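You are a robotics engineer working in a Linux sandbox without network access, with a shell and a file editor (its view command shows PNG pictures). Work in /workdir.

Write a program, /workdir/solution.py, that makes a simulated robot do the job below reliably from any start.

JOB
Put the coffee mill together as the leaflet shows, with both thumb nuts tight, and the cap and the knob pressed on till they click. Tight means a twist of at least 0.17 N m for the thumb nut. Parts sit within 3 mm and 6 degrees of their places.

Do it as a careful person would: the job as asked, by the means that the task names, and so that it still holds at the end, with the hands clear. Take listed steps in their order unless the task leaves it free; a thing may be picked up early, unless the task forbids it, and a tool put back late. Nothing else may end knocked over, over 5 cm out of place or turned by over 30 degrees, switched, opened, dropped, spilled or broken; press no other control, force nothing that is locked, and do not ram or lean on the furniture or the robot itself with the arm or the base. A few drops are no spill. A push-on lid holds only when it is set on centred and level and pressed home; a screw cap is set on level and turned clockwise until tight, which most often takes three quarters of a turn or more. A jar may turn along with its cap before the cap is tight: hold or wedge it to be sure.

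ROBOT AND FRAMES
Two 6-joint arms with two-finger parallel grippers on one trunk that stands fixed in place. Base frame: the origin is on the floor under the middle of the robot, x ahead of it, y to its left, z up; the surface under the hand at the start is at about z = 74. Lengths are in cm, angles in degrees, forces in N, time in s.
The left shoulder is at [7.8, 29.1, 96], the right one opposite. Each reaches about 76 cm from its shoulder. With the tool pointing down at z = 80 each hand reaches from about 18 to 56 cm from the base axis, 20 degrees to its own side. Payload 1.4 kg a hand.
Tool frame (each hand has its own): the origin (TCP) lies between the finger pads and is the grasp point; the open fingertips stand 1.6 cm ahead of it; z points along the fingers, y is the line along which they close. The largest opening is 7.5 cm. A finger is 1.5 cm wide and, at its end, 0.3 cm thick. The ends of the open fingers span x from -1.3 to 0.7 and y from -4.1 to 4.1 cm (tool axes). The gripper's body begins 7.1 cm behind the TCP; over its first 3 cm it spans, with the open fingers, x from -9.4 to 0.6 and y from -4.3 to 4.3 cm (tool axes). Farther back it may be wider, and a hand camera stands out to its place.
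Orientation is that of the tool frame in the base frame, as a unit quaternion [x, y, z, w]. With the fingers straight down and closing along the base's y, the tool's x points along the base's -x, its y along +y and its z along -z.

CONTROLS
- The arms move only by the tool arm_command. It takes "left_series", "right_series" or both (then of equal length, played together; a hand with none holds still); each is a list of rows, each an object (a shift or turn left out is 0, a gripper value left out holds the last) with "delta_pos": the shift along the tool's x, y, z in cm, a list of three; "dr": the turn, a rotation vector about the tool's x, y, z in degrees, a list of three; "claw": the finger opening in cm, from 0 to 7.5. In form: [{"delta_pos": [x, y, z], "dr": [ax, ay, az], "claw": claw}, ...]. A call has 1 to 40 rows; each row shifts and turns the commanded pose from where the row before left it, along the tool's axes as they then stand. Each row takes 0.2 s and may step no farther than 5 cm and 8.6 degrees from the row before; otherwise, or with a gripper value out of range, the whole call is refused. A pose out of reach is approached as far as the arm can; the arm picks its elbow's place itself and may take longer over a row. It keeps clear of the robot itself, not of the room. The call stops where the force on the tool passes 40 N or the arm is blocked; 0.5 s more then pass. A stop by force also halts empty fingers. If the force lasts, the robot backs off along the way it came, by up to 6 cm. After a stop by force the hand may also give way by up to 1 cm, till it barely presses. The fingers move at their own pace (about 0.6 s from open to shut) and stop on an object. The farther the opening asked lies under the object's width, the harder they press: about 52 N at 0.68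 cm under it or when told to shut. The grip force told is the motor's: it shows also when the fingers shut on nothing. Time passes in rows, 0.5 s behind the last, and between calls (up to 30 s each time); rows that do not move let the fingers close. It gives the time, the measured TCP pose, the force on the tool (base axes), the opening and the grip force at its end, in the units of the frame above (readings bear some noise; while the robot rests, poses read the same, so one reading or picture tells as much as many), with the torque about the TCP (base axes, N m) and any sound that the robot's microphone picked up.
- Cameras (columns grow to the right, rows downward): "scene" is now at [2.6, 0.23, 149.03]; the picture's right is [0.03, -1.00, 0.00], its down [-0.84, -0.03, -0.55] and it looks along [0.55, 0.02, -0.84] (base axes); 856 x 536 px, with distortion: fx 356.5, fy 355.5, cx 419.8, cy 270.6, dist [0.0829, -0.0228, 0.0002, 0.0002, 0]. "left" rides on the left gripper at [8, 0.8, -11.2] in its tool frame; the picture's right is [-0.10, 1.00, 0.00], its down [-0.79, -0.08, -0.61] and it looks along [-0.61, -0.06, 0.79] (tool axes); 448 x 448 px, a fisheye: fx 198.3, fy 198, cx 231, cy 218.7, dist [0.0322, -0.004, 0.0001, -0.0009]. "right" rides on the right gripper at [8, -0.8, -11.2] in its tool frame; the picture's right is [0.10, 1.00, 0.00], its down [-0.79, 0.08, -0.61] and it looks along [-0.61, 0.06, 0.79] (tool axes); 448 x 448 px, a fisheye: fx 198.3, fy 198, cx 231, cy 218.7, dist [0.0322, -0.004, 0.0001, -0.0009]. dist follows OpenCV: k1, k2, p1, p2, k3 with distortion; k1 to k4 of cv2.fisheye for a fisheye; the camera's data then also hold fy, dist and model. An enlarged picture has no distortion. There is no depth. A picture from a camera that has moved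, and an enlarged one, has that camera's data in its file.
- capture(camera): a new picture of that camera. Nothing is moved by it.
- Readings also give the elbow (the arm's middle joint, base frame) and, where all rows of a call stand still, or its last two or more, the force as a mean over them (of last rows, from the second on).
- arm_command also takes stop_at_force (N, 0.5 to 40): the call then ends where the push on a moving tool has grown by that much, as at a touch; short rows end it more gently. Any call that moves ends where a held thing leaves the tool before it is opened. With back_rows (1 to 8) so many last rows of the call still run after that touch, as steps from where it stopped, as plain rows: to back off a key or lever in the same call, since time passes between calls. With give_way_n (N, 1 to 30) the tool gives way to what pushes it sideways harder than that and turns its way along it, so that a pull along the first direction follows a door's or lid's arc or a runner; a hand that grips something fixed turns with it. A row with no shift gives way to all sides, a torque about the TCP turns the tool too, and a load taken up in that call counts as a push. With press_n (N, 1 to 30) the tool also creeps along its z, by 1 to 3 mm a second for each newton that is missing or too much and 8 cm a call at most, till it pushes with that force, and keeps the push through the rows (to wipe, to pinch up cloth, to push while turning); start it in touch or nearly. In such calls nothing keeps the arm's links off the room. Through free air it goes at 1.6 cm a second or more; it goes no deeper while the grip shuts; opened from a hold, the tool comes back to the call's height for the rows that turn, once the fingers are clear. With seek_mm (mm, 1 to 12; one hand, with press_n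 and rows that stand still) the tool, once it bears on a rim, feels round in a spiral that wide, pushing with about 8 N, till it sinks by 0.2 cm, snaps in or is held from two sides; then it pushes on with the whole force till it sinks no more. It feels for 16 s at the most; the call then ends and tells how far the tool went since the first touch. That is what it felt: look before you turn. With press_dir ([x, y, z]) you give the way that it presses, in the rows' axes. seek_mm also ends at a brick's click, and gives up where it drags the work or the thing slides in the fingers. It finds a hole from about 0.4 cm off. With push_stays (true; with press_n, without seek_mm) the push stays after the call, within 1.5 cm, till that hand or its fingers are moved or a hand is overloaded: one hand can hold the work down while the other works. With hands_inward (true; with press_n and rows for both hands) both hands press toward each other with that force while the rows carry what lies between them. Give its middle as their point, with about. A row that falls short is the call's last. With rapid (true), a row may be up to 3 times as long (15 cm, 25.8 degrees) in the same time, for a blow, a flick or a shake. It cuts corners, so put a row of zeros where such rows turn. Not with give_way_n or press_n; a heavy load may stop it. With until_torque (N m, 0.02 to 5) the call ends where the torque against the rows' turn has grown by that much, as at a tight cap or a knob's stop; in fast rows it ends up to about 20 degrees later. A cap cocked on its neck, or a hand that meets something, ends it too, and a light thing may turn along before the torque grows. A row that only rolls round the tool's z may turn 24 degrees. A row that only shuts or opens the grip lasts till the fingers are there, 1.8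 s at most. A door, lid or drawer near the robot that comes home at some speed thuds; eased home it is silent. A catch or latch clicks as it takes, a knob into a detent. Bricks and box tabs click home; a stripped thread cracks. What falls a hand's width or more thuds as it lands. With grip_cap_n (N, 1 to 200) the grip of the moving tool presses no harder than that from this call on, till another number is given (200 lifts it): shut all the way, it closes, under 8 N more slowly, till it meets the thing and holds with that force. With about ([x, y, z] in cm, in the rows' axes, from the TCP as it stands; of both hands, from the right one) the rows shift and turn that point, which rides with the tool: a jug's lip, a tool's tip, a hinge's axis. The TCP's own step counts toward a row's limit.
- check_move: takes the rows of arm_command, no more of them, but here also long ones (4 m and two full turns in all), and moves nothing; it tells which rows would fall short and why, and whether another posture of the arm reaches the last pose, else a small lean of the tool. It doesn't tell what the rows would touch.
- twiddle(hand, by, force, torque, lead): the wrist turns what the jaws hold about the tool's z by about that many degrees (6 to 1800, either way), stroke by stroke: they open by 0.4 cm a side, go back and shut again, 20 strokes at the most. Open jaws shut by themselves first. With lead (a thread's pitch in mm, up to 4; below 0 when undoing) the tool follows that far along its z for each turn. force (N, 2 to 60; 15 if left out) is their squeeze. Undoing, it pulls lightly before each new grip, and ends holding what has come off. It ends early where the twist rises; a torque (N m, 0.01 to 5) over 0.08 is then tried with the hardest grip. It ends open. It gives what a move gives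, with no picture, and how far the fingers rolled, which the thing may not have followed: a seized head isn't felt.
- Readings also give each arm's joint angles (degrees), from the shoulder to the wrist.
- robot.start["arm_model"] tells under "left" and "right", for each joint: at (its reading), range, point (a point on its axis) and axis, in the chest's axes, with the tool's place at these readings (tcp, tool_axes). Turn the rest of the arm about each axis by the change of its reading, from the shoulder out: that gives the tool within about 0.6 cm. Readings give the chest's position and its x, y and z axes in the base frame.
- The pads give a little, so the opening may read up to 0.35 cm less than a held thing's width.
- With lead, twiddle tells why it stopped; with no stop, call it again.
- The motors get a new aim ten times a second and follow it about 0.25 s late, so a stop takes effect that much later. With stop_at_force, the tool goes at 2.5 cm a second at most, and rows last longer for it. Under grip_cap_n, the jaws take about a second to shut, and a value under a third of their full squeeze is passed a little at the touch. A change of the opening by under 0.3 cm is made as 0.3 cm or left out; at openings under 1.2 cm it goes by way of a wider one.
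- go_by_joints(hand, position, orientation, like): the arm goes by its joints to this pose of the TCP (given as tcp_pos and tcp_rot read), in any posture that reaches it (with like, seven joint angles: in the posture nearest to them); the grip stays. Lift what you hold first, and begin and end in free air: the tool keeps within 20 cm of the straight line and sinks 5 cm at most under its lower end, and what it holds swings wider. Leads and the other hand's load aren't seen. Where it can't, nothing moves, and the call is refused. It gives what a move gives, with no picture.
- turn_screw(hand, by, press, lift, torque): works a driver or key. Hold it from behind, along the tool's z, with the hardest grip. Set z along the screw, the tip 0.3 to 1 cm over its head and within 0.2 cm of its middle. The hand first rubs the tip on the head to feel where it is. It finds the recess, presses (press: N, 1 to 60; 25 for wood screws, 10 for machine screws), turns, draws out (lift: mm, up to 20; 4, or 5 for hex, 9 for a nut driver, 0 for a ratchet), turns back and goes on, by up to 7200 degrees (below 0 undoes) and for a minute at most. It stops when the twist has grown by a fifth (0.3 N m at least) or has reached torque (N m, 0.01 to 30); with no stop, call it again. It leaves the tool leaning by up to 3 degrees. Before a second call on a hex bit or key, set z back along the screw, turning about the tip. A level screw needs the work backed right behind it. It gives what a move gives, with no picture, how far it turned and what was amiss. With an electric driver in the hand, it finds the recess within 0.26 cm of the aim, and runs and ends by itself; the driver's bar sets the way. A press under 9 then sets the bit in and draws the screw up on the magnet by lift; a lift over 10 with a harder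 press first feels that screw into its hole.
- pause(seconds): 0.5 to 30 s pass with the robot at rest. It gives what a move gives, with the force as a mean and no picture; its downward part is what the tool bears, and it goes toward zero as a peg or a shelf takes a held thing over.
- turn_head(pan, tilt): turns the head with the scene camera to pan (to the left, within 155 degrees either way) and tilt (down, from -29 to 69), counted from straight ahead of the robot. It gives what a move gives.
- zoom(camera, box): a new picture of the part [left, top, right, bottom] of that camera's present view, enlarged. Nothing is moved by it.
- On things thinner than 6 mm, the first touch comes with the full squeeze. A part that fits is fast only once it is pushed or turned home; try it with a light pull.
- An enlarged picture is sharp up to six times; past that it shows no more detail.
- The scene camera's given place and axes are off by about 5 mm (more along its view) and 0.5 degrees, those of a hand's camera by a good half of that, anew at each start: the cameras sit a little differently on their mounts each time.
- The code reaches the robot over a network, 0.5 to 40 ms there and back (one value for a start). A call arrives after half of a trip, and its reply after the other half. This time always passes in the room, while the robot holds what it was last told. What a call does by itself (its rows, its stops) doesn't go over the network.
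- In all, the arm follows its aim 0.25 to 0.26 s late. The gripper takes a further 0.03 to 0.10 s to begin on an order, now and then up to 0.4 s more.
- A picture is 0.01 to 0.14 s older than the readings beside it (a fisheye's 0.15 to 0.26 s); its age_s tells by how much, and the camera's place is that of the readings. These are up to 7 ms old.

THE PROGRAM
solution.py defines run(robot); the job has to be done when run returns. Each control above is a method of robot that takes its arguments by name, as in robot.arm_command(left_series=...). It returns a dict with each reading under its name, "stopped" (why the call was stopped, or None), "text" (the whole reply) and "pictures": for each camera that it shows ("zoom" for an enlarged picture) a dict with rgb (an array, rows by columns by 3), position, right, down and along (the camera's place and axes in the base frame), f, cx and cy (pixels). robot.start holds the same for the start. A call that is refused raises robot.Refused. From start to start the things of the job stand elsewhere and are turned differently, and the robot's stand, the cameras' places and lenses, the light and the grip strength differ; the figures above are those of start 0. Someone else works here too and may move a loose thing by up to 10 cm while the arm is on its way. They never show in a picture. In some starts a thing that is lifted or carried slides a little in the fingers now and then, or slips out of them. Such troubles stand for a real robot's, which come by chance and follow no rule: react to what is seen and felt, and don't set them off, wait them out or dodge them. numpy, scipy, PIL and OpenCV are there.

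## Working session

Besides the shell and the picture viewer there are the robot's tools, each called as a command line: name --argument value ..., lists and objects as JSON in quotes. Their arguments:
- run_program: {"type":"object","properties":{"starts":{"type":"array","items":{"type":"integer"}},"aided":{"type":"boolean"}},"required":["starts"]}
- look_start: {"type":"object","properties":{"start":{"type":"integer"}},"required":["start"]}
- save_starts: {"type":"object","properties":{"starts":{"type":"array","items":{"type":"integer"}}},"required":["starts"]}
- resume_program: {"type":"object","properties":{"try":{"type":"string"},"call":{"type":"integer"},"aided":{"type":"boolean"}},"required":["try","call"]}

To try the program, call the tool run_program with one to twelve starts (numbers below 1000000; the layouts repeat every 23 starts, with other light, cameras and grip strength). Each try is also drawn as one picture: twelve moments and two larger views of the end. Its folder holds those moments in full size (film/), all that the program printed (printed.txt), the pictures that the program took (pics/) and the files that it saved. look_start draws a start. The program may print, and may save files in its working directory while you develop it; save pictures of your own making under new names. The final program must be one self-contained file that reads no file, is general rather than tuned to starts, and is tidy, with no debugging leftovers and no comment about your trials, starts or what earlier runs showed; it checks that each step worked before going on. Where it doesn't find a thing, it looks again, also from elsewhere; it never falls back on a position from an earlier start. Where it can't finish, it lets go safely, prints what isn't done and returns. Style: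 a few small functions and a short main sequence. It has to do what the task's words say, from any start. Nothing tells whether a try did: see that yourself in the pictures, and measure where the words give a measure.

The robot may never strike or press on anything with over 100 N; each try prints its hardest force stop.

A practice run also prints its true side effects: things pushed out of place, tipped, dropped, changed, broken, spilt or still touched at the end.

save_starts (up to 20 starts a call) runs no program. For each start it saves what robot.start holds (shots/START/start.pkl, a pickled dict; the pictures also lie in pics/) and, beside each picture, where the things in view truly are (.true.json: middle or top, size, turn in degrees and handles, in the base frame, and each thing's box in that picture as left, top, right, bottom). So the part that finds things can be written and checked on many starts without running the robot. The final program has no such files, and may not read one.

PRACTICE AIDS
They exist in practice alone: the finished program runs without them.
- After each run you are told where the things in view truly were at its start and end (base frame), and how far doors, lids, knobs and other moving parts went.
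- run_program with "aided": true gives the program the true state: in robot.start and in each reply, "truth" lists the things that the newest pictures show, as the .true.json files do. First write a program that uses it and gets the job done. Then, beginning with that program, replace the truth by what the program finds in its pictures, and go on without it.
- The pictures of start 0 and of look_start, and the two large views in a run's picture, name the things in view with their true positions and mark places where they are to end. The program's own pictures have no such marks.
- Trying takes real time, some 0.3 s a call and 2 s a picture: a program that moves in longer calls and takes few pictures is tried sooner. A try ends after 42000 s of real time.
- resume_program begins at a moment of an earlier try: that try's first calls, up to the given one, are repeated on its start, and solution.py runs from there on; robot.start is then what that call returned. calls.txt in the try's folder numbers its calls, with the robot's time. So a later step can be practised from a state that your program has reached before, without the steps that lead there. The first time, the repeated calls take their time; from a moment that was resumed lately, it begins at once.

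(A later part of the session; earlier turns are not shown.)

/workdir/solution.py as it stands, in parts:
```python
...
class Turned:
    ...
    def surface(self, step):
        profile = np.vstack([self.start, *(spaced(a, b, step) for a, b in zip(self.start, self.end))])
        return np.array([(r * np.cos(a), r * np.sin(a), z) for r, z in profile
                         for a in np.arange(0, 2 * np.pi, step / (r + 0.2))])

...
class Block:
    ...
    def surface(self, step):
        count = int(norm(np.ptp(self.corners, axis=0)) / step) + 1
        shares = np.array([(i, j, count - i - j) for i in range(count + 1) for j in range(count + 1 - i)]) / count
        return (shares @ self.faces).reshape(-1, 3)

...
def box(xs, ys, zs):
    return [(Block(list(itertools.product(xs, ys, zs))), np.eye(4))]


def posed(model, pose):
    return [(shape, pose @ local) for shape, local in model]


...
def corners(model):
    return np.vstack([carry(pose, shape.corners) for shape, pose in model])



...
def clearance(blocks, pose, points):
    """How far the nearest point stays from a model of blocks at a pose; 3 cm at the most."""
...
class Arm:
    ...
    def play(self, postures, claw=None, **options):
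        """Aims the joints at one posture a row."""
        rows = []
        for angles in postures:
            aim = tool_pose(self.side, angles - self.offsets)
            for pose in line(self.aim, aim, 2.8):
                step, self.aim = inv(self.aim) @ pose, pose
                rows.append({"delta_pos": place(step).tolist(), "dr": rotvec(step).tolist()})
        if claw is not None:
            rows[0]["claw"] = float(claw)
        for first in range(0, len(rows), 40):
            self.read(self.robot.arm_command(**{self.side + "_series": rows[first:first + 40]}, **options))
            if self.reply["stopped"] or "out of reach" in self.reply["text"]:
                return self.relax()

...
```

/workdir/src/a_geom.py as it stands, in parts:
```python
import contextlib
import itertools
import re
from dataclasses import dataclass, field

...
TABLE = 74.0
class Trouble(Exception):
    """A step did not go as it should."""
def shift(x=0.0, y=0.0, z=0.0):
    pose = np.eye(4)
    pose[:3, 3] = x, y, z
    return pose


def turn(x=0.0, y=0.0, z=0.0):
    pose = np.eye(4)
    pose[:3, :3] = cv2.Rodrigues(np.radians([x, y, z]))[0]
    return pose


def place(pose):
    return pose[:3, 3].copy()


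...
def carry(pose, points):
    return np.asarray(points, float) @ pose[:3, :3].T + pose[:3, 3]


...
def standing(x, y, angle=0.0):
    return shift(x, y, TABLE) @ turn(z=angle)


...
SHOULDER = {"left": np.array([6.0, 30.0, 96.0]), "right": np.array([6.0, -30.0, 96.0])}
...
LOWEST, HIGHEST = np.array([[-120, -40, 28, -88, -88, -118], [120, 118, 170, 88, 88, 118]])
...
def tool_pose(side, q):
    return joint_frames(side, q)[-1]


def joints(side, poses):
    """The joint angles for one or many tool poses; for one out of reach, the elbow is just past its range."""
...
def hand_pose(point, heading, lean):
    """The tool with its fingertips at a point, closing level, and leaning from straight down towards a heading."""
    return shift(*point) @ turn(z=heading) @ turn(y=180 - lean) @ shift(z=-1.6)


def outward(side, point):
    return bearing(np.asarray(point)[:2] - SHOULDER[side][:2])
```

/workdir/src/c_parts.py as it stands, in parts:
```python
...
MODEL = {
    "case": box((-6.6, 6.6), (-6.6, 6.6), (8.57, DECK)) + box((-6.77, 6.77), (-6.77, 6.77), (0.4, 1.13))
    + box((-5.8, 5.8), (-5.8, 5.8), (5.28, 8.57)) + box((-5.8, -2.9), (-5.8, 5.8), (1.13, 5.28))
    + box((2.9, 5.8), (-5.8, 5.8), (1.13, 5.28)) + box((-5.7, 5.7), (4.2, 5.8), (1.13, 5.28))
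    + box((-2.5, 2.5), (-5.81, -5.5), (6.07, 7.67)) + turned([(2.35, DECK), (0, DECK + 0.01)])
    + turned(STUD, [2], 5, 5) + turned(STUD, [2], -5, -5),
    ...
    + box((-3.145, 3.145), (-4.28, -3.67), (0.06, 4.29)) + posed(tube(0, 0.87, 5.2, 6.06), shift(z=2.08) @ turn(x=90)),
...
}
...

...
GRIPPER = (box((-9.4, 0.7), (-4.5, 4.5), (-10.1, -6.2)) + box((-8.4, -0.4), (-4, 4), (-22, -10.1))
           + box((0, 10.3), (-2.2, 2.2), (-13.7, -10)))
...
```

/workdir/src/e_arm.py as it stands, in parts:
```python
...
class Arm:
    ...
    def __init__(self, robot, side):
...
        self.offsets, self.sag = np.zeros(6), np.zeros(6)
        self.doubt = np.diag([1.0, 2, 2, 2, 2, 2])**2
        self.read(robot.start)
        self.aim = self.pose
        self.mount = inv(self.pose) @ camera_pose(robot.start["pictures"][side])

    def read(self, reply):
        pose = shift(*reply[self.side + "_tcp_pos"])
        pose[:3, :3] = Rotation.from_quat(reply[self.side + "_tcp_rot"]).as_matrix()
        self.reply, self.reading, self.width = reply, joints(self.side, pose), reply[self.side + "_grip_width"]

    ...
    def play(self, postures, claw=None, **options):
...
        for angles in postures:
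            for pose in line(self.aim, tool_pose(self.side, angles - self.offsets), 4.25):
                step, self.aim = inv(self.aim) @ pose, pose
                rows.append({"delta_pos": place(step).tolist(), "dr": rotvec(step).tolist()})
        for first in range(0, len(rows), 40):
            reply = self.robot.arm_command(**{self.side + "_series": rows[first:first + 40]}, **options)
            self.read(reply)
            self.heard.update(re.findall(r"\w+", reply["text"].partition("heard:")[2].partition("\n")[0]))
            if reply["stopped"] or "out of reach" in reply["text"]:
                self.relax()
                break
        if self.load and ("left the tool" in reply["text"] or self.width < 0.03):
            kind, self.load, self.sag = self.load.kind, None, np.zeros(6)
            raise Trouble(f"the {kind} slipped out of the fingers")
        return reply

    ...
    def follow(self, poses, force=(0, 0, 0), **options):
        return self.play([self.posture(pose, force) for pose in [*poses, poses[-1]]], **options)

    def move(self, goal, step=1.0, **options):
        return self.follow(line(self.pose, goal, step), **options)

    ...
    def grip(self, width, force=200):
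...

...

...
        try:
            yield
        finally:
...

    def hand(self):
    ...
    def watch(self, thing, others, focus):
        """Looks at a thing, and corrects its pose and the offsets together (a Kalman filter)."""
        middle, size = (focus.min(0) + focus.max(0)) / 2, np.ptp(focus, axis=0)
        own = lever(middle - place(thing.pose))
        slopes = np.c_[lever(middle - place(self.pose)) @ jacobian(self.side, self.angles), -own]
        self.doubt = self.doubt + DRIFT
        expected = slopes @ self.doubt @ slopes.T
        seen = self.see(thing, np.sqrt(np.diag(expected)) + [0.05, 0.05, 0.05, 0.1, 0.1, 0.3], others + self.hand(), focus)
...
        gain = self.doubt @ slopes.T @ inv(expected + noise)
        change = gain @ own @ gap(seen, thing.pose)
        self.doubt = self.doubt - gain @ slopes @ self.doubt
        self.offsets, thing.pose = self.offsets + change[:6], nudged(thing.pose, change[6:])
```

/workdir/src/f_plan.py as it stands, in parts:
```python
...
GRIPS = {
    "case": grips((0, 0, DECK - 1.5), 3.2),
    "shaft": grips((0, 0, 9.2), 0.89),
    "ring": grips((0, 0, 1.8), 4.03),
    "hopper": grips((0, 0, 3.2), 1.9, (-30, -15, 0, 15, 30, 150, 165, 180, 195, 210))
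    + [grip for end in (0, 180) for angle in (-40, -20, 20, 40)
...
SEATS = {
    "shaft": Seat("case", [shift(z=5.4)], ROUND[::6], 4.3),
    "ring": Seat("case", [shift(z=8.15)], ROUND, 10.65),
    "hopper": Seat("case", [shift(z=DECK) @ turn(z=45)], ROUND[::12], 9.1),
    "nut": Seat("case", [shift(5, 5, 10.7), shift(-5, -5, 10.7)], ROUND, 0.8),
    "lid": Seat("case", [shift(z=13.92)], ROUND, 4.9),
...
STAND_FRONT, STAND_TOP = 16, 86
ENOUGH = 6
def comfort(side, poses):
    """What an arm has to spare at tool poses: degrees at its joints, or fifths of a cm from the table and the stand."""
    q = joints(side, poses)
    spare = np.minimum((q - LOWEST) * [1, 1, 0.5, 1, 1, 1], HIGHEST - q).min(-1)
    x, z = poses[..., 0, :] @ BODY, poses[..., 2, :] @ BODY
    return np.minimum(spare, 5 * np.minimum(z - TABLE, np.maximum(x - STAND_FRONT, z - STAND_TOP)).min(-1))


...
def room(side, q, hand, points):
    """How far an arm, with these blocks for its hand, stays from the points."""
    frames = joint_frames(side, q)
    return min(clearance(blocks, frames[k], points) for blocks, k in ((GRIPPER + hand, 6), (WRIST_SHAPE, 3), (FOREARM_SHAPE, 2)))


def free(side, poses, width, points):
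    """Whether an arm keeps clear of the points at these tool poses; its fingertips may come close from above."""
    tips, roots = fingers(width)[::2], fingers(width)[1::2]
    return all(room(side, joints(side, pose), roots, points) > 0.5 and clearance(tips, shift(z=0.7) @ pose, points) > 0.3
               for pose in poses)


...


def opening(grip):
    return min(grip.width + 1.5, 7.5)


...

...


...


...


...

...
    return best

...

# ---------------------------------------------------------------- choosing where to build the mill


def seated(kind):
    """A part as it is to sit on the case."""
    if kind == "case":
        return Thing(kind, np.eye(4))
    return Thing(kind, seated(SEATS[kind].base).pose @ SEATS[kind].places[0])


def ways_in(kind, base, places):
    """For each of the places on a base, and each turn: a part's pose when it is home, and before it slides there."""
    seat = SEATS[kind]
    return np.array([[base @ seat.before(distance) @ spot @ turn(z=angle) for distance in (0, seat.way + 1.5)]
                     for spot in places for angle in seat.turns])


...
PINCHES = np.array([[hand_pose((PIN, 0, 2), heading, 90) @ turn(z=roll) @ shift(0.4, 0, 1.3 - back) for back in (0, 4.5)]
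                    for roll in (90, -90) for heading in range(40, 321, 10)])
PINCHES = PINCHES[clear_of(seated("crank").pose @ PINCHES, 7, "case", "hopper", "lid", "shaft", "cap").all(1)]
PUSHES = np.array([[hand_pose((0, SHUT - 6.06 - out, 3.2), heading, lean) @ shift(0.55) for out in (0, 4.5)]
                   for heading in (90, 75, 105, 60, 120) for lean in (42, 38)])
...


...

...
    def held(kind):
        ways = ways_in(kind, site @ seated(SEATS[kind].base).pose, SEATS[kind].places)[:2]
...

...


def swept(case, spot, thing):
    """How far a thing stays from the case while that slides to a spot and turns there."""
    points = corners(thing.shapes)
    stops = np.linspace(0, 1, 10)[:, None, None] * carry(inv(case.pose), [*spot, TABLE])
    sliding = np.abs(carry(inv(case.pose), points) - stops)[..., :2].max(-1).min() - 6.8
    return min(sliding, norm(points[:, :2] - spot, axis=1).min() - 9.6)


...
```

```bash
cd /workdir && python - <<'E'
import re
def sub(f,a,b):
    s=open(f).read(); assert s.count(a)==1,(f,a,s.count(a)); open(f,'w').write(s.replace(a,b))
c='src/c_parts.py'
sub(c,'''}
SURFACE = {kind: surface(model) for kind, model in MODEL.items()}''','''    "leaflet": posed(box((0, 0.1), (-21, 21), (0, 29.7)), turn(y=33)),
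}
SURFACE = {kind: surface(model, 1.5 if kind == "leaflet" else 0.6) for kind, model in MODEL.items()}''')
e='src/e_arm.py'
sub(e,'''        self.robot, self.side, self.load = robot, side, None
''','''        self.robot, self.side, self.load, self.heard = robot, side, None, set()
''')
sub(e,'''        rows = []
        for angles''','''        rows = [] if claw is None else [{"claw": float(np.clip(claw, 0, 7.5))}]
        for angles''')
sub(e,'''        if claw is not None:
            rows[0]["claw"] = float(np.clip(claw, 0, 7.5))
''','')
sub(e,'''        """Aims the joints at one posture a row, and gives the robot's reply."""''','''        """Sets the fingers, then aims the joints at one posture a row. Gives the robot's reply."""''')
sub(e,'''            self.read(reply)
            if reply''','''            self.read(reply)
            self.heard.update(re.findall(r"\\w+", reply["text"].partition("heard:")[2].partition("\\n")[0]))
            if reply''')
sub(e,'self.width < 0.05','self.width < 0.03')
sub(e,'''        return self.play([joints(self.side, self.aim) + self.offsets] * 3, claw=width, grip_cap_n=force)
''','''        self.play([joints(self.side, self.aim) + self.offsets], claw=width, grip_cap_n=force)

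    def let_go(self):
        self.load, self.sag = None, np.zeros(6)
        self.follow([self.pose], claw=self.width + 1)

    @contextlib.contextmanager
    def leaving(self, way):
        """Whatever happens at the work, the hand then goes off straight, by this way from where it began."""
        start, width = self.pose, None if self.load else self.width
        try:
            yield
        finally:
            along = way / norm(way)
            self.move(shift(*along * (along @ (place(start) + way - place(self.pose)))) @ self.pose, 0.8,
                      claw=None if self.load else width)
''')
sub(e,'''        middle, size = (focus.min(0) + focus.max(0)) / 2, np.ptp(focus, axis=0).max()
''','''        middle, size = (focus.min(0) + focus.max(0)) / 2, np.ptp(focus, axis=0)
''')
sub(e,'''        depth = (middle - place(self.pose @ self.mount)) * (0.002 + 0.015 / size)
        noise = block_diag(0.03**2 * np.eye(3) + np.outer(depth, depth), (0.1 + 20 / size**2)**2 * np.eye(3))
''','''        depth = (middle - place(self.pose @ self.mount)) * (0.002 + 0.015 / size.max())
        noise = block_diag((0.02 + 0.003 * norm(middle - place(self.pose)))**2 * np.eye(3) + np.outer(depth, depth),
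                           np.diag(0.1 + 20 / np.array([size.max(), size.max(), size[:2].max()])**2)**2)
''')
sub('src/a_geom.py','import itertools\n','import itertools\nimport re\n')
f='src/f_plan.py'
sub(f,'''def opening(grip):''','''def best_way(ways, width, points, least=ENOUGH):
    """The arm and the number of the most comfortable way (a row of tool poses) that is free; or None."""
    choices = [(spare, side, k) for side in SHOULDER for k, spare in enumerate(comfort(side, ways).min(1)) if spare > least]
    return next(((side, k) for _, side, k in sorted(choices, reverse=True) if free(side, ways[k], width, points)), None)


def opening(grip):''')
sub(f,'''# ---------------------------------------------------------------- choosing where to build the mill
''','''# ---------------------------------------------------------------- ways through free air


def raised(side, q, hand, level):
    """A posture like this one, with the hand's blocks above a level if the arm reaches that high."""
    pose = tool_pose(side, q)
    rise = level - carry(pose, corners(GRIPPER + hand))[:, 2].min()
    return q if rise <= 0 else joints(side, shift(z=rise) @ pose).clip(LOWEST + 4, HIGHEST - 4)


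def through(side, postures):
    """A smooth row of postures that passes close by the given ones."""
    fine = np.vstack([np.linspace(start, end, 6) for start, end in zip(postures, postures[1:])])
    tips = np.array([place(tool_pose(side, q)) for q in fine])
    rows = np.r_[0, np.cumsum(np.maximum(np.abs(np.diff(fine, axis=0)).max(1) / 6, norm(np.diff(tips, axis=0), axis=1) / 3.5))]
    times = np.linspace(0, rows[-1], int(rows[-1]) + 2)
    path = np.pad(np.transpose([np.interp(times, rows, angles) for angles in fine.T]), ((1, 1), (0, 0)), "edge")
    return ndimage.convolve1d(path, [0.3, 0.4, 0.3], 0)


def route(side, start, goal, hand, points):
    """The postures from one to another: up, round at the shorter reach, and down, as high as is needed to keep clear."""
    def spare(q):
        x, _, z = carry(tool_pose(side, q), outermost).T
        return min(room(side, q, hand, points), z.min() - TABLE, np.maximum(x - STAND_FRONT, z - STAND_TOP).min())

    outermost, best, least = corners(GRIPPER + hand), None, np.inf
    for level in TABLE + np.arange(3, 34, 3):
        up, down = raised(side, start, hand, level), raised(side, goal, hand, level)
        inner = min(up, down, key=lambda q: norm((place(tool_pose(side, q)) - SHOULDER[side])[:2]))
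        swing = [np.r_[q[0], inner[1:4], q[4:]] for q in (up, down) if abs(up[0] - down[0]) > 25]
        path = through(side, [start, up, *swing, down, goal])
        if len(path) < least:
            spares = np.array([spare(q) for q in path])
            cost = len(path) + 8 * np.sum((3 - spares)**2)
            if cost < least and spares.min() > min(spares[0], spares[-1], 1) - 0.2:
                best, least = path, cost
    if best is None:
        raise Trouble(f"the {side} arm finds no free way")
    return best


def viewpoint(side, target, aside, lean, reach):
    """A tool pose high over the table, within a reach of the shoulder, from which the hand's camera sees a point."""
    away, heading = norm(target[:2] - SHOULDER[side][:2]), outward(side, target)
    swing = np.clip(heading - aside * 0.15, -100, 100)
    poses = np.array([hand_pose(carry(standing(*SHOULDER[side][:2], swing), (out, 0, target[2] - TABLE + 9)), heading + aside, lean)
                      for out in np.arange(max(min(reach, away - 6), 30), 15, -2)])
    return poses[np.argmax(comfort(side, poses) > ENOUGH + 4)]


# ---------------------------------------------------------------- choosing where to build the mill
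''')
s=open(f).read()
a=s.index('def workable'); b=s.index('def swept')
s=s[:a]+'''def workable(site, points, least):
    """Whether every step can be done on a mill that stands there, among these points that stay."""
    def held(kind):
        ways = ways_in(kind, site @ seated(SEATS[kind].base).pose, SEATS[kind].places)[:2]
        usual = np.array([grip.pose for grip in GRIPS[kind] if grip.dislike < 8])
        return (ways[:, None] @ usual[:, None]).reshape(-1, 2, 4, 4), GRIPS[kind][0].width + 1

    return clearance(DRAWER_LANE, site, points) > 1 and all(
        best_way(*work, points, least)
        for work in [(site @ PUSHES, 1), (site @ seated("crank").pose @ PINCHES, 7), *map(held, ("drawer", "crank", "hopper", "knob"))])


'''+s[b:]
s=s.replace('''for lean in (42, 38)])
''','''for lean in (42, 38)])
DRAWER_LANE = box((-3.5, 3.5), (-21, -6), (0, 6))
''')
open(f,'w').write(s)
E
sed -n '/^def choose_site/,/^def nearer/p' src/f_plan.py | head -5; cat tmp/main_drawer.py; grep -n "def main" -A32 runs/015_start0/solution.py | tail -34; grep -n "def main" -A30 runs/010_start0/solution.py | tail -32
```

```text
def choose_site(case, things, table):
    """The workable pose of the case that costs the least time for sliding it, clearing its way and turning the nuts."""
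    (holder,), (shaft,) = ([thing for thing in things if thing.kind == kind] for kind in ("holder", "shaft"))
    sites, costs = [standing(*place(case.pose)[:2], yaw(case.pose))], [0]
    for spot in itertools.product(range(32, 58, 2), range(-44, 24, 2)):
def put(arm, name, C, parts, z, top, x=0, turned=None, slack=.15, release=True, axis=np.eye(4), **kw):
    held = pick(arm, name, **kw); model = MODEL[name]
    A = lambda z: at(arm, C @ axis @ shift(x, 0, z), held) if turned is None else C @ shift(z=z) @ turn(z=turned) @ inv(held)
    hi = joints(arm.side, A(top + 3)); hi[0] = arm.angles[0]; swing(arm, tool_pose(arm.side, hi))
    swing(arm, A(top + 3)); arm.settle(A(top + 2.5), .2)
    C = see_mill(arm, parts, C, posed(model, arm.pose @ held), 17); C = upright(C, C[2, 3])
    arm.settle(A(top + .8), .15)
    held = in_hand(arm, model, held); C = see_mill(arm, parts, C, posed(model, arm.pose @ held), 17); C = upright(C, C[2, 3])
    arm.settle(A(top + .25)); P = arm.pose @ held
    snap(arm, around(carry(C @ axis, [x, 0, top]), 2.5), (model, P, arm.hand()), *[(MODEL[n], C @ p, posed(model, P)) for n, p in parts.items() if n in ('shaft', 'crank')])
    print(name, 'left', lower(arm, A(z), slack=slack))
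    if release: letgo(arm, top + 1 - z, .8); tell(arm.robot, name)
    parts[name] = shift(x, 0, z) @ turn(z=turned or 0)
    return C, held
def press(arm, inward=(0, 0, 0)):
    P = arm.pose
    for F in range(3, 34, 3):
        arm.follow([P] * 2, force=F * (np.array(inward) + [0, 0, -1.])); r = arm.reply
        print('  press', F, gap(P, arm.pose), r[arm.side + '_contact_force'], extra(r)[1:])
        if 'heard' in r['text']: break
    arm.follow([arm.pose] * 2)
def top_press(arm, name, P, lean, inward=(0, 0, 0)):
    top = corners(MODEL[name])[:, 2].max()
    P = arm.pose @ in_hand(arm, MODEL[name], inv(arm.pose) @ P, .15)
    G = lambda z: tip_pose(carry(P, [0, 0, top + z]), outward(arm.side, place(P)), lean) @ shift(-.626)
    arm.grip(.25); arm.settle(G(.4)); print('width', arm.width); arm.ease(G(-.1))
    snap(arm, around(carry(P, [0, 0, top]), 2.5)); press(arm, inward); snap(arm, around(carry(P, [0, 0, top]), 2.5)); arm.move(G(3))
    tell(arm.robot, name, 'crank', 'case')
def main(robot):
    (L, R), st = restore(robot, BLOB); C = st['C']; parts = st['parts']; parts.pop('knob'); model = MODEL['drawer']
    P = true_pose('drawer', robot.truth['drawer']); G = lambda P: tip_pose(carry(P, [0, -4, 1.3]), yaw(P) + 90, 33)
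    print(joints('left', G(P)))
    swing(L, shift(z=14) @ G(P), claw=7.5); L.move(shift(z=6) @ G(P)); P = see(L, model, P, .8, 'drawer')
    L.settle(shift(z=3.5) @ G(P), .2); P[2, 3] = 74; P = see(L, model, P, .15, 'drawer')
    L.ease(G(P)); held = inv(L.pose) @ P; L.grip(0); print(L.width); L.move(shift(z=2) @ L.pose, .5); held = in_hand(L, model, held, .15)
    A = lambda out, z=1.35: C @ shift(0, -2.13 - out, z) @ inv(held)
    print(joints('left', A(12)), joints('left', A(5)))
    L.move(shift(-8, -3, 0) @ L.pose); L.move(A(12.5))
    for out in 11.5, 10.5:
        L.settle(A(out), .15); oth = L.hand() + posed(model, L.pose @ held)
        pic = L.picture(around(carry(C, [[x, -5.8, z] for x in (-6, 6) for z in (0, 9)]), 1))
        fit = locate(MODEL['case'], C, pic, [.7, .7, .4, .7, .7, 1.5], oth); print(show(pic, (MODEL['case'], fit.pose, oth)), fit.share, gap(C, fit.pose)); C = fit.pose
    held = in_hand(L, model, held); L.settle(A(10.2))
    for out in 9.4, 8.6, 7, 5, 3:
        L.ease(A(out)); print(out, gap(A(out), L.pose), extra(L.reply)[1:])
    L.ease(A(2.6, 1.1)); snap(L, around(place(L.pose), 6)); L.sag[:] = 0; L.follow([L.pose] * 3, claw=7.3); L.move(shift(z=1) @ L.pose @ shift(z=-5), .7); tell(robot, 'drawer')
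    keep('drawer0', (L, R), C=C, parts=parts)
    Q = lambda out, z=0: tip_pose(carry(C, [0, -2.13 - 6.06 - out, 3.2 + z]), yaw(C) + 90, 42) @ shift(.55)
    print(joints('left', Q(6)), joints('left', Q(0)))
    L.move(Q(4, 3)); L.grip(.4); L.settle(Q(3.4), .15); snap(L, around(place(L.pose), 6))
    for out in 2, 1, .5, 0, -.5, -1:
        L.ease(Q(out)); print(out, gap(Q(out), L.pose), L.reply['left_contact_force'], extra(L.reply)[1:])
    snap(L, around(place(L.pose), 6)); L.move(Q(3, 3)); tell(robot, 'drawer', 'case')
705:def main(robot):
706-    (L, R), st = restore(robot, BLOB); C = st['C']; parts = dict(shaft=shift(z=5.4), hopper=shift(z=9.7) @ turn(z=45))
707-    name = min(('nut', 'nut2'), key=lambda n: robot.truth[n]['centre'][0])
708-    held = pick(L, name, lean=0)
709-    N = lambda z: C @ shift(-5, -5, z)
710-    swing(L, hand_pose([36, 12, 91], 40, 0)); swing(L, at(L, N(13), held, 72)); L.settle(at(L, N(12.5), held, 72), .2)
711-    held = in_hand(L, MODEL['nut'], held); C = see_mill(L, parts, C, posed(MODEL['nut'], L.pose @ held))
712-    L.settle(at(L, N(11.8), held, 72)); nuts(robot)
713-    print('left', lower(L, at(L, N(10.7), held, 72))); letgo(L, 2, .8); nuts(robot); z = 10.7
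714-    G = lambda z, h: tip_pose(carry(N(z), [0, 0, .45]), h, 22)
715-    L.move(G(z + 2, 72), 1); L.follow([G(z + 2, a) for a in np.linspace(72, -45, 16)])
716-    C = see_mill(L, parts, C)
717-    L.settle(G(z + 1.5, -45), .15); L.ease(G(z, -45)); keep('nut', (L, R), C=C, parts=parts, z=z); h = -45
718-    for k in range(14):
719-        L.follow([G(z, a) for a in np.linspace(h, 40, 22)]); L.grip(0, 8); h = -130
720-        L.follow([G(z, a) for a in np.linspace(40, h, 22)], force=(0, 0, -1)); print(k, L.width, L.reply['left_grip_force'], gap(G(0, h), L.pose), L.reply['left_wrist_torque'], extra(L.reply)[1:])
721-        L.follow([G(z, h)] * 2, claw=3.2)
722-        if k % 2:
723-            z = (inv(C) @ L.pose @ in_hand(L, MODEL['nut'], inv(L.pose) @ N(z), .15))[2, 3]; print('z', z); nuts(robot)
724-    keep('nut2', (L, R), C=C, parts=parts, z=z)
725-BLOB='gASVuhUAAAAAAAB9lCiMAUOUjBZudW1weS5fY29yZS5tdWx0aWFycmF5lIwMX3JlY29uc3RydWN0lJOUjAVudW1weZSMB25kYXJyYXmUk5RLAIWUQwFilIeUUpQoSwFLBEsEhpRoBYwFZHR5cGWUk5SMAmY4lImIh5RSlChLA4wBPJROTk5K/////0r/////SwB0lGKJQ4C9bFojYK6HP/Ge/7s2/+8/1WVmemlBf7/izcQT+JVFQKyM1kly/++/QWBIBf6yhz9joU4zLzNSP9h98y2z+vi/AzOSNxqlUz9/7lUZZzN/Pw48AqbB/+8/1AvvtV98UkAAAAAAAAAAAAAAAAAAAAAAAAAAAAAAAAAAAAAAAADwP5R0lGKMBXBhcnRzlH2UKIwFc2hhZnSUaARoB0sAhZRoCYeUUpQoSwFLBEsEhpRoEYlDgAAAAAAAAPA/AAAAAAAAAAAAAAAAAAAAAAAAAAAAAAAAAAAAAAAAAAAAAAAAAADwPwAAAAAAAAAAAAAAAAAAAAAAAAAAAAAAAAAAAAAAAAAAAAAAAAAA8D+amZmZmZkVQAAAAAAAAAAAAAAAAAAAAAAAAAAAAAAAAAAAAAAAAPA/lHSUYowEcmluZ5RoBGgHSwCFlGgJh5RSlChLAUsESwSGlGgRiUOAAAAAAAAA8D8AAAAAAAAAAAAAAAAAAAAAAAAAAAAAAAAAAAAAAAAAAAAAAAAAAPA/AAAAAAAAAAAAAAAAAAAAAAAAAAAAAAAAAAAAAAAAAAAAAAAAAADwP5qZmZmZmR1AAAAAAAAAAAAAAAAAAAAAAAAAAAAAAAAAAAAAAAAA8D+UdJRijAZob3BwZXKUaARoB0sAhZRoCYeUUpQoSwFLBEsEhpRoEYlDgM07f2aeoOY/zDt/Zp6g5r8AAAAAAAAAAAAAAAAAAAAAzDt/Zp6g5j/NO39mnqDmPwAAAAAAAAAAAAAAAAAAAAAAAAAAAAAAAAAAAAAAAAAAAAAAAAAA8D/NzMzMzMwiQAAAAAAAAAAAAAAAAAAAAAAAAAAAAAAAAAAAAAAAAPA/lHSUYnWMBGNhbGyUS4mMBXRydXRolH2UKIwEY2FzZZR9lCiMBG5hbWWUjBBjb2ZmZWUgbWlsbCBjYXNllIwGY2VudHJllF2UKEdARZmZmZmZmke//mZmZmZmZkdAU+zMzMzMzWWMBHNpemWUXZQoR0ArMzMzMzMzR0ArMzMzMzMzR0AnAAAAAAAAZYwDeWF3lEfAVkAAAAAAAIwEdGlsdJRLAIwKZm9vdF90b3BfepRdlChHQFKAAAAAAABHQFVgAAAAAABldYwFc2hhZnSUfZQoaDKMCmJ1cnIgc2hhZnSUaDRdlChHQEWZmZmZmZpHv/5mZmZmZmZHQFWGZmZmZmZlaDZdlChHQATMzMzMzM1HQATMzMzMzM1HQCrMzMzMzM1laDhHwFcAAAAAAABoOUsAaDpdlChHQFPZmZmZmZpHQFczMzMzMzNldYwEcmluZ5R9lChoMowJcmluZy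BidXJylGg0XZQoR0BFmZmZmZmaR7/+ZmZmZmZmR0BU0zMzMzMzZWg2XZQoR0AQZmZmZmZmR0AQZmZmZmZmR0AGZmZmZmZmZWg4R0AkAAAAAAAAaDlLAGg6XZQoR0BUeZmZmZmaR0BVLMzMzMzNZXWMBmhvcHBlcpR9lChoMowLYmVhbiBob3BwZXKUaDRdlChHQEWZmZmZmZpHwAAAAAAAAABHQFWAAAAAAABlaDZdlChHQCozMzMzMzNHQCozMzMzMzNHQBJmZmZmZmZlaDhHwFZAAAAAAABoOUsAaDpdlChHQFTszMzMzM1HQFYTMzMzMzNldYwDbGlklH2UKGgyjApob3BwZXIgbGlklGg0XZQoR0BFTMzMzMzNR0BA8zMzMzMzR0BSszMzMzMzZWg2XZQoR0AczMzMzMzNR0AbMzMzMzMzRz/7MzMzMzMzZWg4R8BSQAAAAAAAaDlLAGg6XZQoR0BSgAAAAAAAR0BS7MzMzMzNZXWMBnNwYWNlcpR9lChoMowMc3RlZWwgc3BhY2VylGg0XZQoR0BDGZmZmZmaR8A/mZmZmZmaR0BSoAAAAAAAZWg2XZQoRz/8zMzMzMzNRz/8zMzMzMzNRz/wAAAAAAAAZWg4R8BMAAAAAAAAaDlLAGg6XZQoR0BSgAAAAAAAR0BSwAAAAAAAZXWMBWNyYW5rlH2UKGgyjAptaWxsIGNyYW5rlGg0XZQoR0BHwAAAAAAAR8BATMzMzMzNR0BSwAAAAAAAZWg2XZQoR0AkZmZmZmZmR0ABmZmZmZmaR0AAzMzMzMzNZWg4R8BOgAAAAAAAaDlLAGg6XZQoR0BSgAAAAAAAR0BTBmZmZmZmZXWMBmRyYXdlcpR9lChoMowOZ3JvdW5kcyBkcmF3ZXKUaDRdlChHQELmZmZmZmZHQCozMzMzMzNHQFMMzMzMzM1laDZdlChHQBmZmZmZmZpHQChmZmZmZmZHQBGZmZmZmZplaDhHQGZAAAAAAABoOUsAaDpdlChHQFKAAAAAAABHQFOZmZmZmZpldYwDbnV0lH2UKGgyjAl0aHVtYiBudXSUaDRdlChHQE9zMzMzMzNHQEBMzMzMzM1HQFKszMzMzM1laDZdlChHQAMzMzMzMzNHQAMzMzMzMzNHP/ZmZmZmZmZlaDhHQEcAAAAAAABoOUsAaDpdlChHQFKAAAAAAABHQFLZmZmZmZpldYwEbnV0MpR9lChoMowJdGh1bWIgbnV0lGg0XZQoR0BDczMzMzMzR0A4ZmZmZmZmR0BSrMzMzMzNZWg2XZQoR0ADMzMzMzMzR0ADMzMzMzMzRz/2ZmZmZmZmZWg4R8BloAAAAAAAaDlLAGg6XZQoR0BSgAAAAAAAR0BS2ZmZmZmaZXWMA2NhcJR9lChoMowJc2hhZnQgY2FwlGg0XZQoR0BJpmZmZmZmR8A3zMzMzMzNR0BSuZmZmZmaZWg2XZQoRz/5mZmZmZmaRz/5mZmZmZmaRz/8zMzMzMzNZWg4R8Bi4AAAAAAAaDlLAGg6XZQoR0BSgAAAAAAAR0BS8zMzMzMzZXWMBGtub2KUfZQoaDKMCmNyYW5rIGtub2KUaDRdlChHQElMzMzMzM1HwDGZmZmZmZpHQFLszMzMzM1laDZdlChHQAczMzMzMzNHQAczMzMzMzNHQAszMzMzMzNlaDhHwD0AAAAAAABoOUsAaDpdlChHQFKAAAAAAABHQFNZmZmZmZpldYwGaG9sZGVylH2UKIwEbmFtZZSMDHNoYWZ0IGhvbGRlcpSMBmNlbnRyZZRdlChHQE0ZmZmZmZpHwCUAAAAAAABHQFLAAAAAAABljARzaXpllF2UKEdAGAAAAAAAAEdAGAAAAAAAAEdAAAAAAAAAAGWMA3lhd5RHwFtAAAAAAACMBHRpbHSUSwCMCmZvb3RfdG9wX3qUXZQoR0BSgAAAAAAAR0BTAAAAAAAAZXWMB2xlYWZsZXSUfZQoaICMB2xlYWZsZXSUaIJdlChHQFTmZmZmZmZHP/GZmZmZmZpHQFXTMzMzMzNlaIRdlChHQEUAAAAAAABHQDNMzMzMzM1HQDqAAAAAAABlaIZHwFHAAAAAAABoh0sAaIhdlChHQFKAAAAAAABHQFkgAAAAAABldXWMBGFybXOUfZQojARsZWZ0lChoBGgHSwCFlGgJh5RSlChLAUsGhZRoDowCZjiUiYiHlFKUKEsDaBJOTk5K/////0r/////SwB0lGKJQzCFByAtGU7jv66LF2+O3+S/pkTjHIHS/j+EhtByDdzzv6VorTkQev+/L0qukTBVB0CUdJRiaARoB0sAhZRoCYeUUpQoSwFLBksGhpRomYlCIAEAAAiKEA1TZ9k/1rghv0qfc7/AKYJUX6+BPzIy6WnmFFO/bknsSf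6Lhz9IJRSp9l2SPya6Ib9Kn3O/DrgcWACW4D8+H9nwU6vqv5iQHyuPi9Q/uD8/BF5Uir+i5F5HXGedv8YqglRfr4E/Ph/Z8FOr6r/TMhYOQ0f2P0xNdGogSuG/xdOrETXsmD9hcUe/hvyqP6Y16WnmFFO/mJAfK4+L1D9MTXRqIErhvzo/OSfRrM8/AITuDh1aSL843NeNCcpsP1RJ7En+i4c/fz8/BF5Uir+j06sRNeyYP9CC7g4dWki/pzPnDUWSrT9U15z1Yk+zPyslFKn2XZI/euReR1xnnb9CcUe/hvyqP+Dc140Jymw/Vdec9WJPsz+B7sLJaf7KP5R0lGJoBGgHSwCFlGgJh5RSlChLAUsESwSGlGgRiUOAn5o/5t5gtb9rlvc9QKDvv8j3edAlU8A/TVORq/OiJEB8bDWZVR3qvz67KlZGFcI/KxaPM9bu4T/+Gc3LBZ1JQH2u2azHTOK/rFrn/QpUrb+4ETGl1y/qv0fyU5YCi1lAAAAAAAAAAAAAAAAAAAAAAAAAAAAAAAAAAAAAAAAA8D+UdJRiaARoB0sAhZRoCYeUUpQoSwFLBEsEhpRomYlDgFt+UAMoArm/1CtP03cu6b9oJdyA23/jv7bHYciZLCBAKtf7Id3Y7z/FaFBC2Ka0vzPoZopaaqy/oKBnfl8s6T/tNlrRNLF2v0x2eJBZlOO/u/b/vCVP6T+QoHWSVMgmwAAAAAAAAAAAAAAAAAAAAAAAAAAAAAAAAAAAAAAAAPA/lHSUYnSUjAVyaWdodJQoaARoB0sAhZRoCYeUUpQoSwFLBoWUaJmJQzBERyDXhjSkv56Ws6UqFcy/+ejq8EvT9D+s45b2mGr8PyPYWjsyEPk/9D6/ogsG1r+UdJRiaARoB0sAhZRoCYeUUpQoSwFLBksGhpRomYlCIAEAAPHikFsn3dY/Opd3XKyWb79MWO3Gg5h1Py7ZdabrBFS/tyayFhk4oT/5Ntwx8tGqP5GXd1yslm+/0fur/gvO1D/XAw9TMKTcv8sUSF+nQMI/hHHb27JJjL/iWw7czj+av41Y7caDmHU/1AMPUzCk3L/mIQxTazvlP6hTpL1dd8y/MTKPY4owkz9ArORiRcyhP2TZdabrBFS/yBRIX6dAwj+nU6S9XXfMv6jmE6kFX74/f2DhlcfScL8IwbBINB5/v7gmshYZOKE/Y3Hb27JJjL8RMo9jijCTP3Vg4ZXH0nC/iGBckaO0wz/hOVlSI+PMP/k23DHy0ao/tVsO3M4/mr8lrORiRcyhP9rAsEg0Hn+/4TlZUiPjzD903xY+FdbcP5R0lGJoBGgHSwCFlGgJh5RSlChLAUsESwSGlGgRiUOA06KWhtfcwL+V8OSjN27vP8MJe29xIsE/wPdvMJTSJEDN3dWhFOroP4ydSj5l0sc/+KPVdKMt47/iTkR3OBRKwPr/JDBbouO/lx2EnvrfmT/SOzGObUHpv9T/4memn1lAAAAAAAAAAAAAAAAAAAAAAAAAAAAAAAAAAAAAAAAA8D+UdJRiaARoB0sAhZRoCYeUUpQoSwFLBEsEhpRomYlDgG8EODePT7k/YnF8UTIo6b8XUIAej4XjvzyNNfUfkB9ANlGbT/HX7z/779qShd60P6to2tWQ2aw/gIb36czB5L8RrM3i1Et2PzA5LK+imuO/gLmZ46dK6T8AepEFvVImwAAAAAAAAAAAAAAAAAAAAAAAAAAAAAAAAAAAAAAAAPA/lHSUYnSUdYwEbGVuc5R9lCiMBXNjZW5llH2UKIwIcG9zaXRpb26UaARoB0sAhZRoCYeUUpQoSwFLA4WUaJmJQxjNzMzMzMwEQHE9CtejcM0/KVyPwvWgYkCUdJRijAVyaWdodJRoBGgHSwCFlGgJh5RSlChLAUsDhZRomYlDGFTjpZvEIKA/lkOLbOf7778AAAAAAAAAAJR0lGKMBGRvd26UaARoB0sAhZRoCYeUUpQoSwFLA4WUaJmJQxieXinLEMfqv0YldQKaCJu/OdbFbTSA4b+UdJRijAVhbG9uZ5RoBGgHSwCFlGgJh5RSlChLAUsDhZRomYlDGJLLf0i/feE/Iv32deCckT8nwoanV8rqv5R0lGKMAWaUR0B2SAAAAAAAjAJjeJRHQHo8zMzMzM2MAmN5lEdAcOmZmZmZmowCZnmUR0B2OAAAAAAAjARkaXN0lGgEaAdLAIWUaAmHlFKUKEsBSwWFlGiZiUMoYqHWNO84tT/UK2UZ4liXvy1DHOviNio/LUMc6+I2Kj8AAAAAAAAAAJR0lGKMBW1vZGVslIwGcmFkaWFslIwFYWdlX3OURz+ok3S8an76jANyZ2KUTRgCTVgDSwOHlHWMBXJpZ2h0lH2UKIwIcG9zaXRpb26UaARoB0sAhZRoCYeUUp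QoSwFLA4WUaJmJQxgpXI/C9Sg3QEjhehSuRynAKVyPwvXIW0CUdJRijAVyaWdodJRoBGgHSwCFlGgJh5RSlChLAUsDhZRomYlDGAKaCBueXrm/ufyH9NvX7z8VjErqBDRhv5R0lGKMBGRvd26UaARoB0sAhZRoCYeUUpQoSwFLA4WUaJmJQxiLbOf7qfHoP9NNYhBYObQ/NIC3QILi4z+UdJRijAVhbG9uZ5RoBGgHSwCFlGgJh5RSlChLAUsDhZRomYlDGJhuEoPAyuM/uB6F61G4rj/fT42XbhLpv5R0lGJo6kdAaMmZmZmZmowCY3iUR0Bs4AAAAAAAjAJjeZRHQGtWZmZmZmaMAmZ5lEdAaMAAAAAAAIwEZGlzdJRoBGgHSwCFlGgJh5RSlChLAUsEhZRomYlDID/G3LWEfKA//Knx0k1icL8tQxzr4jYaP5LLf0i/fU2/lHSUYowFbW9kZWyUjAdmaXNoZXlllIwFYWdlX3OURz/MCDEm6XjVaPhNwAFNwAFLA4eUdYwEbGVmdJR9lCiMCHBvc2l0aW9ulGgEaAdLAIWUaAmHlFKUKEsBSwOFlGiZiUMYAAAAAACANUBSuB6F65EwQClcj8L1yFtAlHSUYowFcmlnaHSUaARoB0sAhZRoCYeUUpQoSwFLA4WUaJmJQxiRfvs6cM64P32utmJ/2e8/ukkMAiuHdj+UdJRijARkb3dulGgEaAdLAIWUaAmHlFKUKEsBSwOFlGiZiUMYj1N0JJf/6D8nMQisHFq0v6g1zTtO0eM/lHSUYowFYWxvbmeUaARoB0sAhZRoCYeUUpQoSwFLA4WUaJmJQxiUh4Va07zjPzbNO07Rkay/Ad4CCYof6b+UdJRiaOpHQGjJmZmZmZqMAmN4lEdAbOAAAAAAAIwCY3mUR0BrVmZmZmZmjAJmeZRHQGjAAAAAAACMBGRpc3SUaARoB0sAhZRoCYeUUpQoSwFLBIWUaJmJQyA/xty1hHygP/yp8dJNYnC/LUMc6+I2Gj+Sy39Iv31Nv5R0lGKMBW1vZGVslIwHZmlzaGV5ZZSMBWFnZV9zlEc/xYEGJN0vG2j4TcABTcABSwOHlHV1dS4='
637:def main(robot):
638-    L, R = Arm(robot, 'left'), Arm(robot, 'right')
639-    C = true_pose('case', robot.truth['case'])
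640-    for a in (L, R): a.find_fingers(); print(place(a.mount))
641-    park(R); park(L); tell(robot)
642-    for a in (L, R):
643-        for h, lean in ((0, 35), (30, 30), (-30, 40)):
644-            o = outward(a.side, place(C)); P = hand_pose(place(C) + [0, 0, 20], o + h, lean); P = shift(*carry(turn(z=o), [-8, 0, 0])) @ P
645-            swing(a, P, claw=0); C1 = see(a, MODEL['case'], C, .5, 'case')
646-        if a is L: park(L)
647-    o = outward('right', place(C)); G = tip_pose(carry(C1, [0, 0, DECK - 1.2]), o, 28)
648-    swing(R, shift(z=2.5) @ G); R.move(G, .5); R.grip(4.5); print(R.width)
649-    G2 = tip_pose([41, -3, G[2, 3] - 1.41], o - 7, 28)
650-    R.move(G2, .6, force=(-3, -1, 4)); print(gap(G2, R.pose)); R.relax(); R.grip(0); R.move(shift(z=5) @ R.pose)
651-    tell(robot, 'case'); C = true_pose('case', robot.truth['case'])
652-    swing(R, hand_pose(place(C) + [0, 0, 22], 35, 25)); C = see(R, MODEL['case'], C, .5, 'case')
653-    keep('case', (L, R), C=C)
654-    held = pick(R, 'shaft', lean=28)
655-    at = lambda z, held, h=38: (lambda P: P @ turn(z=h - bearing(-(P @ inv(held))[:, 0])) @ inv(held))(C @ shift(z=z))
656-    swing(R, at(DECK + 2.5, held)); R.move(at(DECK + 1, held))
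657-    held = in_hand(R, MODEL['shaft'], held); C = see(R, MODEL['case'], upright(C, 74), .2, 'case', posed(MODEL['shaft'], R.pose @ held))
658-    R.move(at(DECK - 1, held), .3); print('left', lower(R, at(4.5, held)))
659-    held = in_hand(R, MODEL['shaft'], held, others=posed(MODEL['case'], C)); tell(robot, 'shaft', 'case')
660-    R.relax(); R.grip(2.5); R.move(shift(z=5) @ R.pose, .7); tell(robot, 'shaft', 'case')
661-    snap(R, around(carry(C, [0, 0, 13]), 7))
662-    keep('shaft', (L, R), C=C)
```

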